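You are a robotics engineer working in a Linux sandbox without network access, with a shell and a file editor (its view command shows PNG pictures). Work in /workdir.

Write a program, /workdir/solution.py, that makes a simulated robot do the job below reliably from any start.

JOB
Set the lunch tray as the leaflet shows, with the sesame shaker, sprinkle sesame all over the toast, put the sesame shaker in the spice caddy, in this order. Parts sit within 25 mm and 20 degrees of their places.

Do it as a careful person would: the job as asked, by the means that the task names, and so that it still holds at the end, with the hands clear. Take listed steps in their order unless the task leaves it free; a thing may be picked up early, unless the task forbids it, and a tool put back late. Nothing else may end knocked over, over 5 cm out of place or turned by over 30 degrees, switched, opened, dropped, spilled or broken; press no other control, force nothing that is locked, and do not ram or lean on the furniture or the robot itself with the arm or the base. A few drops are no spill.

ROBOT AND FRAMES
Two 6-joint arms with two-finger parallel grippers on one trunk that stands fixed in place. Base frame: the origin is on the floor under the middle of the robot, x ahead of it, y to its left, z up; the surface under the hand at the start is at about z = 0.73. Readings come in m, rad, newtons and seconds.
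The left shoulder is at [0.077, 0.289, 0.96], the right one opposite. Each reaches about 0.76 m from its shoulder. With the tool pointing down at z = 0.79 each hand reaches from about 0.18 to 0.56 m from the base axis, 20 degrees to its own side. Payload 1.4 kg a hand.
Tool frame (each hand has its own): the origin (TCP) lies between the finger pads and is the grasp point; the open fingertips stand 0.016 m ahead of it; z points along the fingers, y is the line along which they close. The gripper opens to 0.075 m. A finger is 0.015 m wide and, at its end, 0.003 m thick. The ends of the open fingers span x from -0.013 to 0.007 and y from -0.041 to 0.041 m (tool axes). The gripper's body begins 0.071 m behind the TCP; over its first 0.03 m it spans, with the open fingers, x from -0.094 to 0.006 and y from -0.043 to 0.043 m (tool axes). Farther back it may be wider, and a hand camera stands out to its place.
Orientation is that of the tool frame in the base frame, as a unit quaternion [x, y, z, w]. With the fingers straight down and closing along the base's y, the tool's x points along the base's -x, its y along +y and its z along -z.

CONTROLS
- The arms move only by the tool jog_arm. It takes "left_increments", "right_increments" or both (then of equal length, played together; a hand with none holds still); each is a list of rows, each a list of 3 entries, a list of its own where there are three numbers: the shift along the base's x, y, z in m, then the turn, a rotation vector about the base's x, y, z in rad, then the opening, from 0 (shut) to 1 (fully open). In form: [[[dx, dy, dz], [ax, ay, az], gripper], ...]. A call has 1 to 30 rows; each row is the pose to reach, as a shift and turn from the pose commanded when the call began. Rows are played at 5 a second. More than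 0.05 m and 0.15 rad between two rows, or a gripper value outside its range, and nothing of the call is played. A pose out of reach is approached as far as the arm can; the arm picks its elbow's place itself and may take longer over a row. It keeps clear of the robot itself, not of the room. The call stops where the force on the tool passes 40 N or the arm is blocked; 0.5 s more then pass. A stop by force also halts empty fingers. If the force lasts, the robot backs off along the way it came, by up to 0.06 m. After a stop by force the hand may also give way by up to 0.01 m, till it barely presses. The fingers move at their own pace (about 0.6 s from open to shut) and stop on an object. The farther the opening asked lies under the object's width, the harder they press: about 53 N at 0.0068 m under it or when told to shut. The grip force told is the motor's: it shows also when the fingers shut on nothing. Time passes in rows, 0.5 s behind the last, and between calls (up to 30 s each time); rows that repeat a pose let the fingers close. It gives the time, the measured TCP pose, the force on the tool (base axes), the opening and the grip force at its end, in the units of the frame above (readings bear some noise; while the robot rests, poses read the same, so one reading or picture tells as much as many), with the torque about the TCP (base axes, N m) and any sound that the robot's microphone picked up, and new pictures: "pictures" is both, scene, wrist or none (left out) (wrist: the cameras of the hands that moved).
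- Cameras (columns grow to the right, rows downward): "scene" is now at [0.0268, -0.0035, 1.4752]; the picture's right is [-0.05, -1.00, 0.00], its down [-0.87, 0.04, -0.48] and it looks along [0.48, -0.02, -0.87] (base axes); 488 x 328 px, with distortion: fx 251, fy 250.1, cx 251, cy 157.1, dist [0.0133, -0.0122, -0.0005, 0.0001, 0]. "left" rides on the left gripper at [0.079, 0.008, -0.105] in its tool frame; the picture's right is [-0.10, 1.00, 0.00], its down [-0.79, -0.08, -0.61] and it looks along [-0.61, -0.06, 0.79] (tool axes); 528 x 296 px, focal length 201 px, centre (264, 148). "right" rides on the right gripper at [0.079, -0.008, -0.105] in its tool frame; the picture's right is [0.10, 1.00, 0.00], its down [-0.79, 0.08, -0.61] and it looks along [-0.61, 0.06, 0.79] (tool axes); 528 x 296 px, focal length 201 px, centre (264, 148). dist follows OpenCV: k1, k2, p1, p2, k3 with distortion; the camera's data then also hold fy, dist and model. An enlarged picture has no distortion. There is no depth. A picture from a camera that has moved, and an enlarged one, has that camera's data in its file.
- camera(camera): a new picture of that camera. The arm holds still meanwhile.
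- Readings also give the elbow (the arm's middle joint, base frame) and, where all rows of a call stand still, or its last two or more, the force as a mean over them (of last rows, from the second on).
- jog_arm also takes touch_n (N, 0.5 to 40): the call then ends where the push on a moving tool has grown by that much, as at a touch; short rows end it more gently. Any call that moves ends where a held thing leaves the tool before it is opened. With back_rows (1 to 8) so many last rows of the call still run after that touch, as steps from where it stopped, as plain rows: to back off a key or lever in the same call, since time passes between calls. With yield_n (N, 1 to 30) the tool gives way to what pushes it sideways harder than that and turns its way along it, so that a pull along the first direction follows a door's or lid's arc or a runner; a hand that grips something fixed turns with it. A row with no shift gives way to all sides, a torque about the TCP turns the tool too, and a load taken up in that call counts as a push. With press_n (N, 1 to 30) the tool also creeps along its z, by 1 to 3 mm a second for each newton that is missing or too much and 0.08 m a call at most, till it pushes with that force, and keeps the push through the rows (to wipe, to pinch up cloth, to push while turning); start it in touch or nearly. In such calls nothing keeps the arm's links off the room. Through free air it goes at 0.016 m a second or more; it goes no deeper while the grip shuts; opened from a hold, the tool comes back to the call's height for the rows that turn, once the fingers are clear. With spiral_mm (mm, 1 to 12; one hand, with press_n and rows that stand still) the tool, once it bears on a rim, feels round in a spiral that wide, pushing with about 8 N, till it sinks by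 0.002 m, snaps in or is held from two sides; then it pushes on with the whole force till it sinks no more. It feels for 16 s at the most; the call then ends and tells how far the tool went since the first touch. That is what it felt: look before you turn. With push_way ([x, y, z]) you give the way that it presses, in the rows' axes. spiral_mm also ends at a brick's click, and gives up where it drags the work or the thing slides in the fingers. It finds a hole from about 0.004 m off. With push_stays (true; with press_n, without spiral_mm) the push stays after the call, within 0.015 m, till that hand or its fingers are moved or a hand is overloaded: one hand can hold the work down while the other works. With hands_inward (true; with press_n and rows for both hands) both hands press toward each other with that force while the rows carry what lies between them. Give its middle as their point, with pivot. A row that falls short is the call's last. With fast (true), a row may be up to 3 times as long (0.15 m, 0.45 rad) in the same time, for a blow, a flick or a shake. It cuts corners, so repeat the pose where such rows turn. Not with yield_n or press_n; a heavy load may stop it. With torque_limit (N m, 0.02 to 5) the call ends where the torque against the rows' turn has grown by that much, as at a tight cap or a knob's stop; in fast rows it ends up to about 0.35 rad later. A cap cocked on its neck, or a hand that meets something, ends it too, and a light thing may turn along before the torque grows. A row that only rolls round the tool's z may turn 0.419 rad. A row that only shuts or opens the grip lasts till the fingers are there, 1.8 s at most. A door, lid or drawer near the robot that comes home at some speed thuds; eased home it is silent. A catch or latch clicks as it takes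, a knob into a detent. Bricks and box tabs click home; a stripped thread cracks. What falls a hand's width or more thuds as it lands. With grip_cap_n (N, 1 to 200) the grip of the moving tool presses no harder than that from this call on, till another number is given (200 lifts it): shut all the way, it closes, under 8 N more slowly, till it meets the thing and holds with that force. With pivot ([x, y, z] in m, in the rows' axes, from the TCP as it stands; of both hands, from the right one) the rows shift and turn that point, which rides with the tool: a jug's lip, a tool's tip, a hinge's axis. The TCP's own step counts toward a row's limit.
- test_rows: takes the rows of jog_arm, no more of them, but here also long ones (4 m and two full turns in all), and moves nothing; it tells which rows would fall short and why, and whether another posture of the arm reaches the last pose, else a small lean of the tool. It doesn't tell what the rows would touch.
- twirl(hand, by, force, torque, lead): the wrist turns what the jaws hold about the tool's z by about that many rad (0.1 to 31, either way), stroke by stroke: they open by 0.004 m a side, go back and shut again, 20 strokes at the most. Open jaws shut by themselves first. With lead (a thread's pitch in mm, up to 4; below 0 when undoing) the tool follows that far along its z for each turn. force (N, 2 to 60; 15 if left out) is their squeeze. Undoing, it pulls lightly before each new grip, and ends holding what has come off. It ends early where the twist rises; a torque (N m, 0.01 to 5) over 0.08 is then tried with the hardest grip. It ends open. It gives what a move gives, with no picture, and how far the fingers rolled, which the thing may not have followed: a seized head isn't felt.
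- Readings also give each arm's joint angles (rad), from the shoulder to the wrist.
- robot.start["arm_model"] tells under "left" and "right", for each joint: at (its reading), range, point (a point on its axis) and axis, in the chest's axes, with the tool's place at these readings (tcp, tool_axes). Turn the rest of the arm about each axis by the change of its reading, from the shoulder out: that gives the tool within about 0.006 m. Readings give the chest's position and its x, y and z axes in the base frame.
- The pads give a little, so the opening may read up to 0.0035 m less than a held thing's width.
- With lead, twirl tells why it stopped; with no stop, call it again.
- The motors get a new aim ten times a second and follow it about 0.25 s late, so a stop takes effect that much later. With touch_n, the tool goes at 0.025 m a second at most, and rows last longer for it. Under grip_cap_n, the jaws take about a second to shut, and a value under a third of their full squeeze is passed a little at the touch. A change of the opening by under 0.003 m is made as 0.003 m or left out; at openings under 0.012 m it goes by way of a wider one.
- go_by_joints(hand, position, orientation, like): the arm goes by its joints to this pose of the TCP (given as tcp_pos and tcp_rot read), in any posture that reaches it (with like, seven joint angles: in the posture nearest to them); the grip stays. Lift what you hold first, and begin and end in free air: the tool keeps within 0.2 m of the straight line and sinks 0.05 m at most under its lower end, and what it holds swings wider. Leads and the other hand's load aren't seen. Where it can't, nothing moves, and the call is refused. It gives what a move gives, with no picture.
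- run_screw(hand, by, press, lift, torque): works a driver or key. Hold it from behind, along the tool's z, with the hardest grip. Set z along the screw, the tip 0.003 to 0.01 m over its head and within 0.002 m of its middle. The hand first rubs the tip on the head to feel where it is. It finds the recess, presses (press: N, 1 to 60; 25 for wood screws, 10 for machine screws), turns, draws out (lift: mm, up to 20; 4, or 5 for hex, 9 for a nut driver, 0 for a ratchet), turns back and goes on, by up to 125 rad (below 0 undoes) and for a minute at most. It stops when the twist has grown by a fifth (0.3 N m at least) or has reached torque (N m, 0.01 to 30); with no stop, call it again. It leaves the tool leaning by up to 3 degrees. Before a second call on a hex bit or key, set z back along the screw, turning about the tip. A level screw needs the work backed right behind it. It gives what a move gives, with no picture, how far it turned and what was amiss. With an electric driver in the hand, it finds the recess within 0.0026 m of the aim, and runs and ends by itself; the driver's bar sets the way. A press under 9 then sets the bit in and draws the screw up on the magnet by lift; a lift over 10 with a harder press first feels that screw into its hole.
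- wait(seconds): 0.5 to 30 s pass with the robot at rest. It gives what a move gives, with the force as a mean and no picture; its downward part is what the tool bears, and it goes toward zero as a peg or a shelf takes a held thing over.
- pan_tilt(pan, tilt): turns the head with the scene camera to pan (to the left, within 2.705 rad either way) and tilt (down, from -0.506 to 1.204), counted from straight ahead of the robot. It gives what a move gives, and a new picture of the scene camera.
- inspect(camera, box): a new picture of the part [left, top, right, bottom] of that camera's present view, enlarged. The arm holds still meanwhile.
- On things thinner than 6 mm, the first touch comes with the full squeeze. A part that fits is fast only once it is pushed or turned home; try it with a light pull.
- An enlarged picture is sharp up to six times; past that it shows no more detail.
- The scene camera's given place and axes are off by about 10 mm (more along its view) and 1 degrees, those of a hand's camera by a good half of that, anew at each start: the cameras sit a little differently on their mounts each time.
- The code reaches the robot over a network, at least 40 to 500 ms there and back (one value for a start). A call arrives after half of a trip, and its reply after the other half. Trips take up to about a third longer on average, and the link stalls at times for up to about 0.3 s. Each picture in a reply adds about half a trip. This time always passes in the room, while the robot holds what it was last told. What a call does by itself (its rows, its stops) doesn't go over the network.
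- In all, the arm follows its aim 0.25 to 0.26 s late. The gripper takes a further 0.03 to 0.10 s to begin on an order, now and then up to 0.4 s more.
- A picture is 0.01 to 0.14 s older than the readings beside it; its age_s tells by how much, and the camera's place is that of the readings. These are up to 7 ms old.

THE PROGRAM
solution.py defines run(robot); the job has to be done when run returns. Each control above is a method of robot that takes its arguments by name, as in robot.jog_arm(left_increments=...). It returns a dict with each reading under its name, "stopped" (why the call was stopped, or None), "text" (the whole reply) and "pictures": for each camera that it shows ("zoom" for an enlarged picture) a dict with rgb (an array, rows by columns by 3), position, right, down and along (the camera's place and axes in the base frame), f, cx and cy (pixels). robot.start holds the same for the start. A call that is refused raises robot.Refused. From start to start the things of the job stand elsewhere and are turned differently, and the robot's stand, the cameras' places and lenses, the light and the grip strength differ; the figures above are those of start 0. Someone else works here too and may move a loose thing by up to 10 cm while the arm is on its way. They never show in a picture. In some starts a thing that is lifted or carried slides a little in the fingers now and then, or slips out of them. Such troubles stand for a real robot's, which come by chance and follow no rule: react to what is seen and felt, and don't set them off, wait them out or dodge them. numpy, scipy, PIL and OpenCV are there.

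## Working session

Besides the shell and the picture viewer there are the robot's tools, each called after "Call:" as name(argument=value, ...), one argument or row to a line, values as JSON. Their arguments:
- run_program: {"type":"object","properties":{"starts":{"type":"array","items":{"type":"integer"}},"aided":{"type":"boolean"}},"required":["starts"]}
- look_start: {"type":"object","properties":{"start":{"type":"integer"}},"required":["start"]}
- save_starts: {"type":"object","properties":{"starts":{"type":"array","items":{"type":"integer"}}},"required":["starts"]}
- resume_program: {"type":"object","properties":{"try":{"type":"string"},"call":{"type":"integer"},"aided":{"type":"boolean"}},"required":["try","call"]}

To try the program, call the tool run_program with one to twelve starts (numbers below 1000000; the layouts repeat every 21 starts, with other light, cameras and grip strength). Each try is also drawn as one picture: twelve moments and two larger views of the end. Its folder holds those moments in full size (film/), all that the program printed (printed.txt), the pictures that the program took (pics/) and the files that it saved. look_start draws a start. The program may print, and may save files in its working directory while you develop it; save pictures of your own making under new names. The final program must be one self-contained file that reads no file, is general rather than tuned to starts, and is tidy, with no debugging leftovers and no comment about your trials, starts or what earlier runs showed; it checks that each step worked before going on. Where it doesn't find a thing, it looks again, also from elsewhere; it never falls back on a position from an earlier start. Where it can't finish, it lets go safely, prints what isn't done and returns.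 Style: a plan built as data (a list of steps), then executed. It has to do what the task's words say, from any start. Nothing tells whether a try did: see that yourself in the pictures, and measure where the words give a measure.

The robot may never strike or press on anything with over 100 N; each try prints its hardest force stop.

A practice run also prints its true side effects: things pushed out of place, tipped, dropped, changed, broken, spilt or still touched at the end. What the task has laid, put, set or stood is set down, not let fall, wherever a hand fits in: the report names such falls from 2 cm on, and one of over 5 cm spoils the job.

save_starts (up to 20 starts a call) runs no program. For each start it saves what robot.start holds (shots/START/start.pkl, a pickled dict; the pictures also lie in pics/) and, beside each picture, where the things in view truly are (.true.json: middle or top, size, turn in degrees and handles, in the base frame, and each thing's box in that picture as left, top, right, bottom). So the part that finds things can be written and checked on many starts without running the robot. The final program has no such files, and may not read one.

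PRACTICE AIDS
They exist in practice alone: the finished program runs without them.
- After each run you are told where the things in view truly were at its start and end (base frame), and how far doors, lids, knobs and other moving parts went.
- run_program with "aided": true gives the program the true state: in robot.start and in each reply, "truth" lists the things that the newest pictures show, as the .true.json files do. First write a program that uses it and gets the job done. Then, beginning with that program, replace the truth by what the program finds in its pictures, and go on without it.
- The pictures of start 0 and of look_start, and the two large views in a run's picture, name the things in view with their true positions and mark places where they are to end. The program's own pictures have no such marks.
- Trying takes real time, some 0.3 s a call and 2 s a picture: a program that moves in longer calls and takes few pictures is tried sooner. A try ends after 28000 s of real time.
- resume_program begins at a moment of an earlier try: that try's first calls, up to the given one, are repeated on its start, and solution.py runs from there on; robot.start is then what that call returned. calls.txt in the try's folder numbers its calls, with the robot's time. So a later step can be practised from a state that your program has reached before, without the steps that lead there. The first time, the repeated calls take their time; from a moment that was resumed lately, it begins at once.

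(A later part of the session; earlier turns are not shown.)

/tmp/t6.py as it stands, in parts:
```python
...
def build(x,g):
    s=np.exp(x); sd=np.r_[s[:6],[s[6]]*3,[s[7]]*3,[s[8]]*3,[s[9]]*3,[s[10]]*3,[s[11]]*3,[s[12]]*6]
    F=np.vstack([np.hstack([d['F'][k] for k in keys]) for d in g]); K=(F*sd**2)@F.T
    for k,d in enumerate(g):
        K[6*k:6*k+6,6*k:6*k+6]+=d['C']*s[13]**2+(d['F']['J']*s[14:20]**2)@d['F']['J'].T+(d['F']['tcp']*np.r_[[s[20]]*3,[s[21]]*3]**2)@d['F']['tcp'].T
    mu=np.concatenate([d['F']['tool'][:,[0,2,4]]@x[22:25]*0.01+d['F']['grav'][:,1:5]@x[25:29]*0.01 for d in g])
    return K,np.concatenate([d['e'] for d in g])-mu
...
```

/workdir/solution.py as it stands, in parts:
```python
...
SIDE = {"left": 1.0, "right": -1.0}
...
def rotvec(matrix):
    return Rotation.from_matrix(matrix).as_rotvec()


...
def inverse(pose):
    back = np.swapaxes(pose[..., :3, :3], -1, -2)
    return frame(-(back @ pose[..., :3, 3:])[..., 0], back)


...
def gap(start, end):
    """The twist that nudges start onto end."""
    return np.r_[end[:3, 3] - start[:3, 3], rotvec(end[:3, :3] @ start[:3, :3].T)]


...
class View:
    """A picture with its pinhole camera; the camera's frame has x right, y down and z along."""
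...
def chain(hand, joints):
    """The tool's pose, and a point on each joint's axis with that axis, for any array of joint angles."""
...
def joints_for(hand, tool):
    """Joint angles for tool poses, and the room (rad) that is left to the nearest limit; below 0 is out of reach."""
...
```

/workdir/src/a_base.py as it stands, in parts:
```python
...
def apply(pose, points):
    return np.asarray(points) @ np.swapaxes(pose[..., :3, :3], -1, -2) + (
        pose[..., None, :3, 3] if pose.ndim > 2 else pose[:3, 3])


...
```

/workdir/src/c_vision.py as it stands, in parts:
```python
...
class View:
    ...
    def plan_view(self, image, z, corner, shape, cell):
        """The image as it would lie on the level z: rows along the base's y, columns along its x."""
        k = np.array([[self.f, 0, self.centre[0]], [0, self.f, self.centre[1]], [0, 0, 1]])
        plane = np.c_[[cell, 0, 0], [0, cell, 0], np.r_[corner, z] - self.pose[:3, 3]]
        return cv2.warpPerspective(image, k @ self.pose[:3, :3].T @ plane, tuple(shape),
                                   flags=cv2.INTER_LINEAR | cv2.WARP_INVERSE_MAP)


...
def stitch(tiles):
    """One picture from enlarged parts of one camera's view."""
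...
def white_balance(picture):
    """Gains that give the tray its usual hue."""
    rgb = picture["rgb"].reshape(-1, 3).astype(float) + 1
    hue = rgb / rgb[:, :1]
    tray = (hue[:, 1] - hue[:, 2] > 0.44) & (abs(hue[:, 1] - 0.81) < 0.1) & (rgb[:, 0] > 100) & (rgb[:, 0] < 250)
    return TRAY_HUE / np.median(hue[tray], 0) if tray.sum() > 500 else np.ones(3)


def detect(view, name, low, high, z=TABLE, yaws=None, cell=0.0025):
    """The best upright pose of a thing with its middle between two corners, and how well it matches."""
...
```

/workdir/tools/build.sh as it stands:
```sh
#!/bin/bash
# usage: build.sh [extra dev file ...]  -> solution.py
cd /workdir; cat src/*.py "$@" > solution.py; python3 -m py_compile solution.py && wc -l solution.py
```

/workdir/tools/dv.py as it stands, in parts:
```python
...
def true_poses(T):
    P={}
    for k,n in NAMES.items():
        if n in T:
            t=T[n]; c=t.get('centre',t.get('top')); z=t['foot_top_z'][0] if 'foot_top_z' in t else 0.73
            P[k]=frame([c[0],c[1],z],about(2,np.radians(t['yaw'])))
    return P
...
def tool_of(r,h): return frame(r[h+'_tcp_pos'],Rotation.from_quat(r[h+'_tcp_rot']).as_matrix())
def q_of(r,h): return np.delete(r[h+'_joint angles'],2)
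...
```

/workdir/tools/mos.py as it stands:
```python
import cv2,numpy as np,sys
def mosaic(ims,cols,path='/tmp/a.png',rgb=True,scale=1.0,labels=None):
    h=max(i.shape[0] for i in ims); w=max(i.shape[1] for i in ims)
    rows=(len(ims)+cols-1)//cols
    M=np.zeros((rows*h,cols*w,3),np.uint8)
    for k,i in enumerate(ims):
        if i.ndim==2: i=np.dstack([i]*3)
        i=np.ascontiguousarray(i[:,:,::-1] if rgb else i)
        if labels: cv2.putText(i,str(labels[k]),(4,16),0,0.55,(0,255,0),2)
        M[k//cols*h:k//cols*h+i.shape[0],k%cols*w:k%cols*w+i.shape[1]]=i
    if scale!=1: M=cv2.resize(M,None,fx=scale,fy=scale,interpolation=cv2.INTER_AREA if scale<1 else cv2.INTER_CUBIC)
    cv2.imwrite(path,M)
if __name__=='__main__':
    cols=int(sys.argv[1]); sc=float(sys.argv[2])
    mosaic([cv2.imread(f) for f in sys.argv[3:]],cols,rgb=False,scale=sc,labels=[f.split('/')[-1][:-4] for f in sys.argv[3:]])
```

View /tmp/a.png

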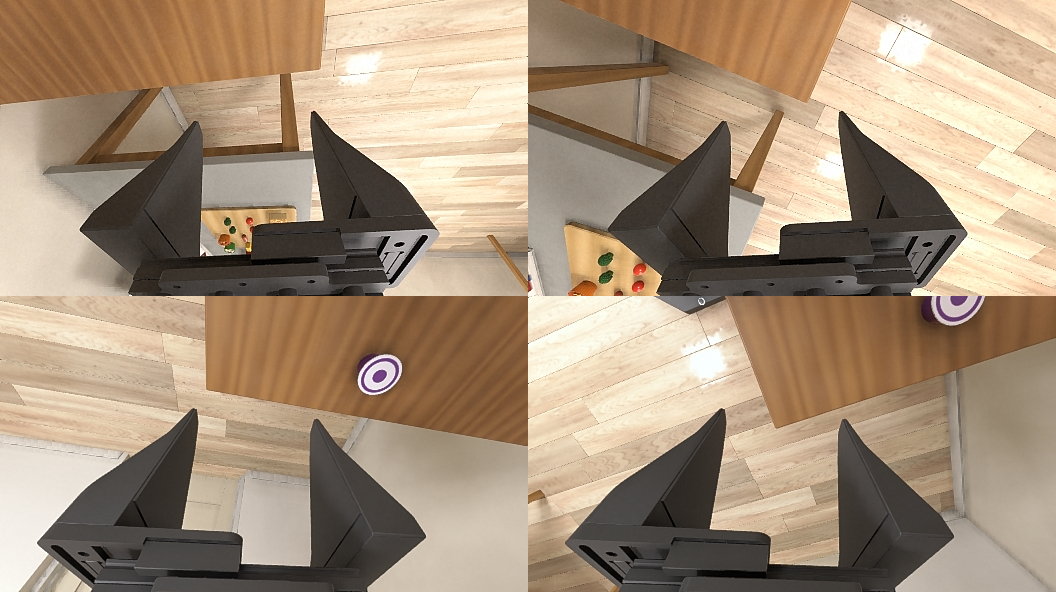

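```bash
cd /workdir
cat > /tmp/f1.py <<'EOF'
exec(open('/workdir/tools/dv.py').read())
np.set_printoptions(precision=1,suppress=True)
log,pics=pickle.load(open('runs/009_start0/fric.pkl','rb'))
for h in SIDE:
  L=[]
  for hh,tag,T,r in log:
    if hh!=h or tag=='test': continue
    if tag=='step': L.append(np.r_[(joints_for(h,T)[0]-q_of(r,h))*1000,gap(tool_of(r,h),chain(h,q_of(r,h))[0])*1000])
  L=np.array(L); print(L[[0,1,2,3,4,5,6,7,8,9,10,11,12,13,14,15]]) if h=='left' else 0; print(L[:,6:].mean(0),L[:,6:].std(0))
print(r['right_tcp_pos'],r['right_tcp_rot'],r['right_joint angles'],type(r['right_tcp_pos']))
o=pickle.load(open('runs/007_start0/survey.pkl','rb'))
for h,r in o['wrist'][:9]:
    g=View(r['pictures'][h]).given
    a=inverse(tool_of(r,h))@g; b=inverse(chain(h,q_of(r,h))[0])@g
    print(a[:3,3]*1000,rotvec(a[:3,:3])*1000,'|',b[:3,3]*1000,rotvec(b[:3,:3])*1000)
print({k:v for k,v in r['pictures'][h].items() if k!='rgb'})
EOF
python3 /tmp/f1.py
```

```text
[[  0.8   8.2 -15.4  18.5   2.3  14.6  -0.   -0.2  -0.1  -2.3  -0.1  -2.7]
 [ -0.2   9.2 -10.4  21.5   5.3  19.6  -0.3  -0.1  -0.2   0.5  -0.    0.9]
 [ -0.2  11.2  -9.4  26.5   6.3  13.6   0.1   0.2  -0.1  -0.4  -0.6   1.2]
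 [ -1.2  13.2 -14.4  32.5   5.3  12.6  -0.2  -0.   -0.2   0.7   1.    0.7]
 [  0.8  12.2 -12.4  28.5  10.3  19.6  -0.2  -0.4  -0.2  -0.5   1.8  -0.9]
 [  1.8  11.2  -9.4  27.5   9.3  18.6   0.3   0.1  -0.    0.9  -0.9   2.5]
 [ -3.2  11.2 -12.4  28.5   3.3  14.6  -0.1  -0.1  -0.7  -0.3   0.5  -1.2]
 [  0.8  10.2 -10.4  22.5   7.3  16.6  -0.3   0.2  -0.2  -0.7   1.5   2. ]
 [ -0.2  11.2 -11.4  27.5   8.3  17.6   0.2  -0.1  -0.1  -0.7  -1.8  -0.3]
 [ -1.2  11.2 -11.4  26.5   2.3  13.6  -0.1   0.3  -0.2  -0.5   1.7   1.3]
 [ -2.2   7.2 -15.4  11.5 -10.7  -3.4   0.1  -0.4  -0.   -0.   -0.1  -0. ]
 [ -1.2   5.2 -15.4   1.5  -9.7  -4.4   0.1   0.2   0.6   0.6  -1.5   0.3]
 [ -5.2   3.2 -14.4  -0.5 -15.7  -6.4  -0.   -0.    0.1  -1.1  -0.6  -2.6]
 [ -2.2   4.2 -16.4   1.5  -9.7  -2.4  -0.   -0.4  -0.1   1.3  -1.   -0.3]
 [ -4.2   7.2 -20.4   5.5 -14.7  -3.4   0.1  -0.1  -0.1   1.3   0.2  -0.4]
 [  0.8   3.2 -12.4  -0.5  -8.7  -1.4  -0.   -0.1  -0.2   1.3   0.2   0.7]]
[ 0.  -0.  -0.1  0.3  0.  -0. ] [0.2 0.2 0.2 1.  1.  1.3]
[ 0.2  0.  -0.2  0.2 -0.4  0.2] [0.2 0.4 0.2 0.9 1.3 1.3]
[0.3598, -0.4023, 0.9497] [-0.007, 1.0, -0.008, 0.001] [-0.281, 0.33, 0.0, 1.559, 1.246, 1.587, -0.293] <class 'list'>
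[  79.2    7.6 -105.4] [-495.9 -547.1 1602. ] | [  79.2    7.6 -105.7] [-495.4 -548.3 1602.6]
[  79.3    7.5 -105.6] [-494.4 -547.7 1601.7] | [  79.3    7.6 -105.6] [-494.1 -545.5 1603.5]
[  78.9    7.8 -105.5] [-494.2 -547.7 1603.1] | [  79.3    7.6 -105.5] [-494.4 -547.8 1602.6]
[  78.6    7.5 -105.4] [-494.9 -547.3 1602.4] | [  78.2    7.7 -105.8] [-497.5 -548.8 1602.4]
[  79.6    7.6 -105.4] [-495.6 -545.7 1603.3] | [  79.7    7.5 -105.4] [-494.7 -547.  1603.4]
[  78.9    8.1 -105.5] [-495.2 -548.5 1603.3] | [  79.     8.  -105.8] [-496.3 -549.  1603.3]
[  79.6    7.3 -105.5] [-495.5 -546.3 1603.7] | [  79.3    7.2 -105.4] [-496.8 -546.1 1601.3]
[  79.1    7.3 -105.6] [-496.1 -547.1 1603.6] | [  78.7    7.5 -105.6] [-494.4 -549.2 1603.5]
[  79.6    7.1 -105.5] [-496.9 -545.6 1601.9] | [  79.6    7.4 -105.6] [-495.2 -544.8 1602. ]
{'position': array([0.3, 0.2, 1. ]), 'right': array([-0.4,  0.9, -0.3]), 'down': array([0.7, 0.5, 0.5]), 'along': array([ 0.6,  0. , -0.8]), 'f': 201.1, 'cx': 264.0, 'cy': 148.0, 'age_s': 0.035}
```

```bash
cd /workdir && cat > /tmp/f2.py <<'EOF'
exec(open('/workdir/tools/dv.py').read())
import json
ims=[]
for i in range(10):
    o=pickle.load(open(f'runs/007_start{i}/survey.pkl','rb')); T=o['T']
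    P=true_poses(T); c=np.array(T['honey toast']['corners']); 
    print(i,(apply(inverse(P['plate']),c)[:,:2]*1000).round().astype(int).tolist(),T['honey toast']['top_z'], T.get('school lunch leaflet',{}).get('size'))
    pic=stitch([z['pictures']['zoom'] for z in o['tiles']]); v=View(pic,white_balance(pic))
    sc,p=detect(v,'plate',[0.15,-0.72],[0.85,0.6])
    ims.append(v.plan_view(v.rgb,0.75,p[:2,3]-0.11,(220,220),0.001).clip(0,255).astype(np.uint8))
mosaic(ims,5)
EOF
python3 /tmp/f2.py
```

```text
0 [[54, -60], [47, 64], [-50, 61], [-54, -60]] 0.752 None
1 [[54, -60], [46, 65], [-51, 61], [-54, -61]] 0.752 [0.42, 0.193, 0.265]
2 [[54, -60], [46, 64], [-51, 60], [-53, -61]] 0.752 None
3 [[55, -61], [48, 64], [-50, 61], [-53, -61]] 0.752 None
4 [[48, 64], [-50, 62], [-54, -60], [53, -60]] 0.752 None
5 [[54, -61], [46, 64], [-51, 61], [-53, -61]] 0.752 None
6 [[48, 63], [-50, 61], [-53, -60], [54, -61]] 0.752 None
7 [[54, -61], [47, 63], [-50, 61], [-53, -61]] 0.752 [0.42, 0.193, 0.265]
8 [[54, -61], [46, 64], [-51, 60], [-53, -61]] 0.752 None
9 [[55, -60], [47, 64], [-51, 61], [-52, -61]] 0.752 None
```

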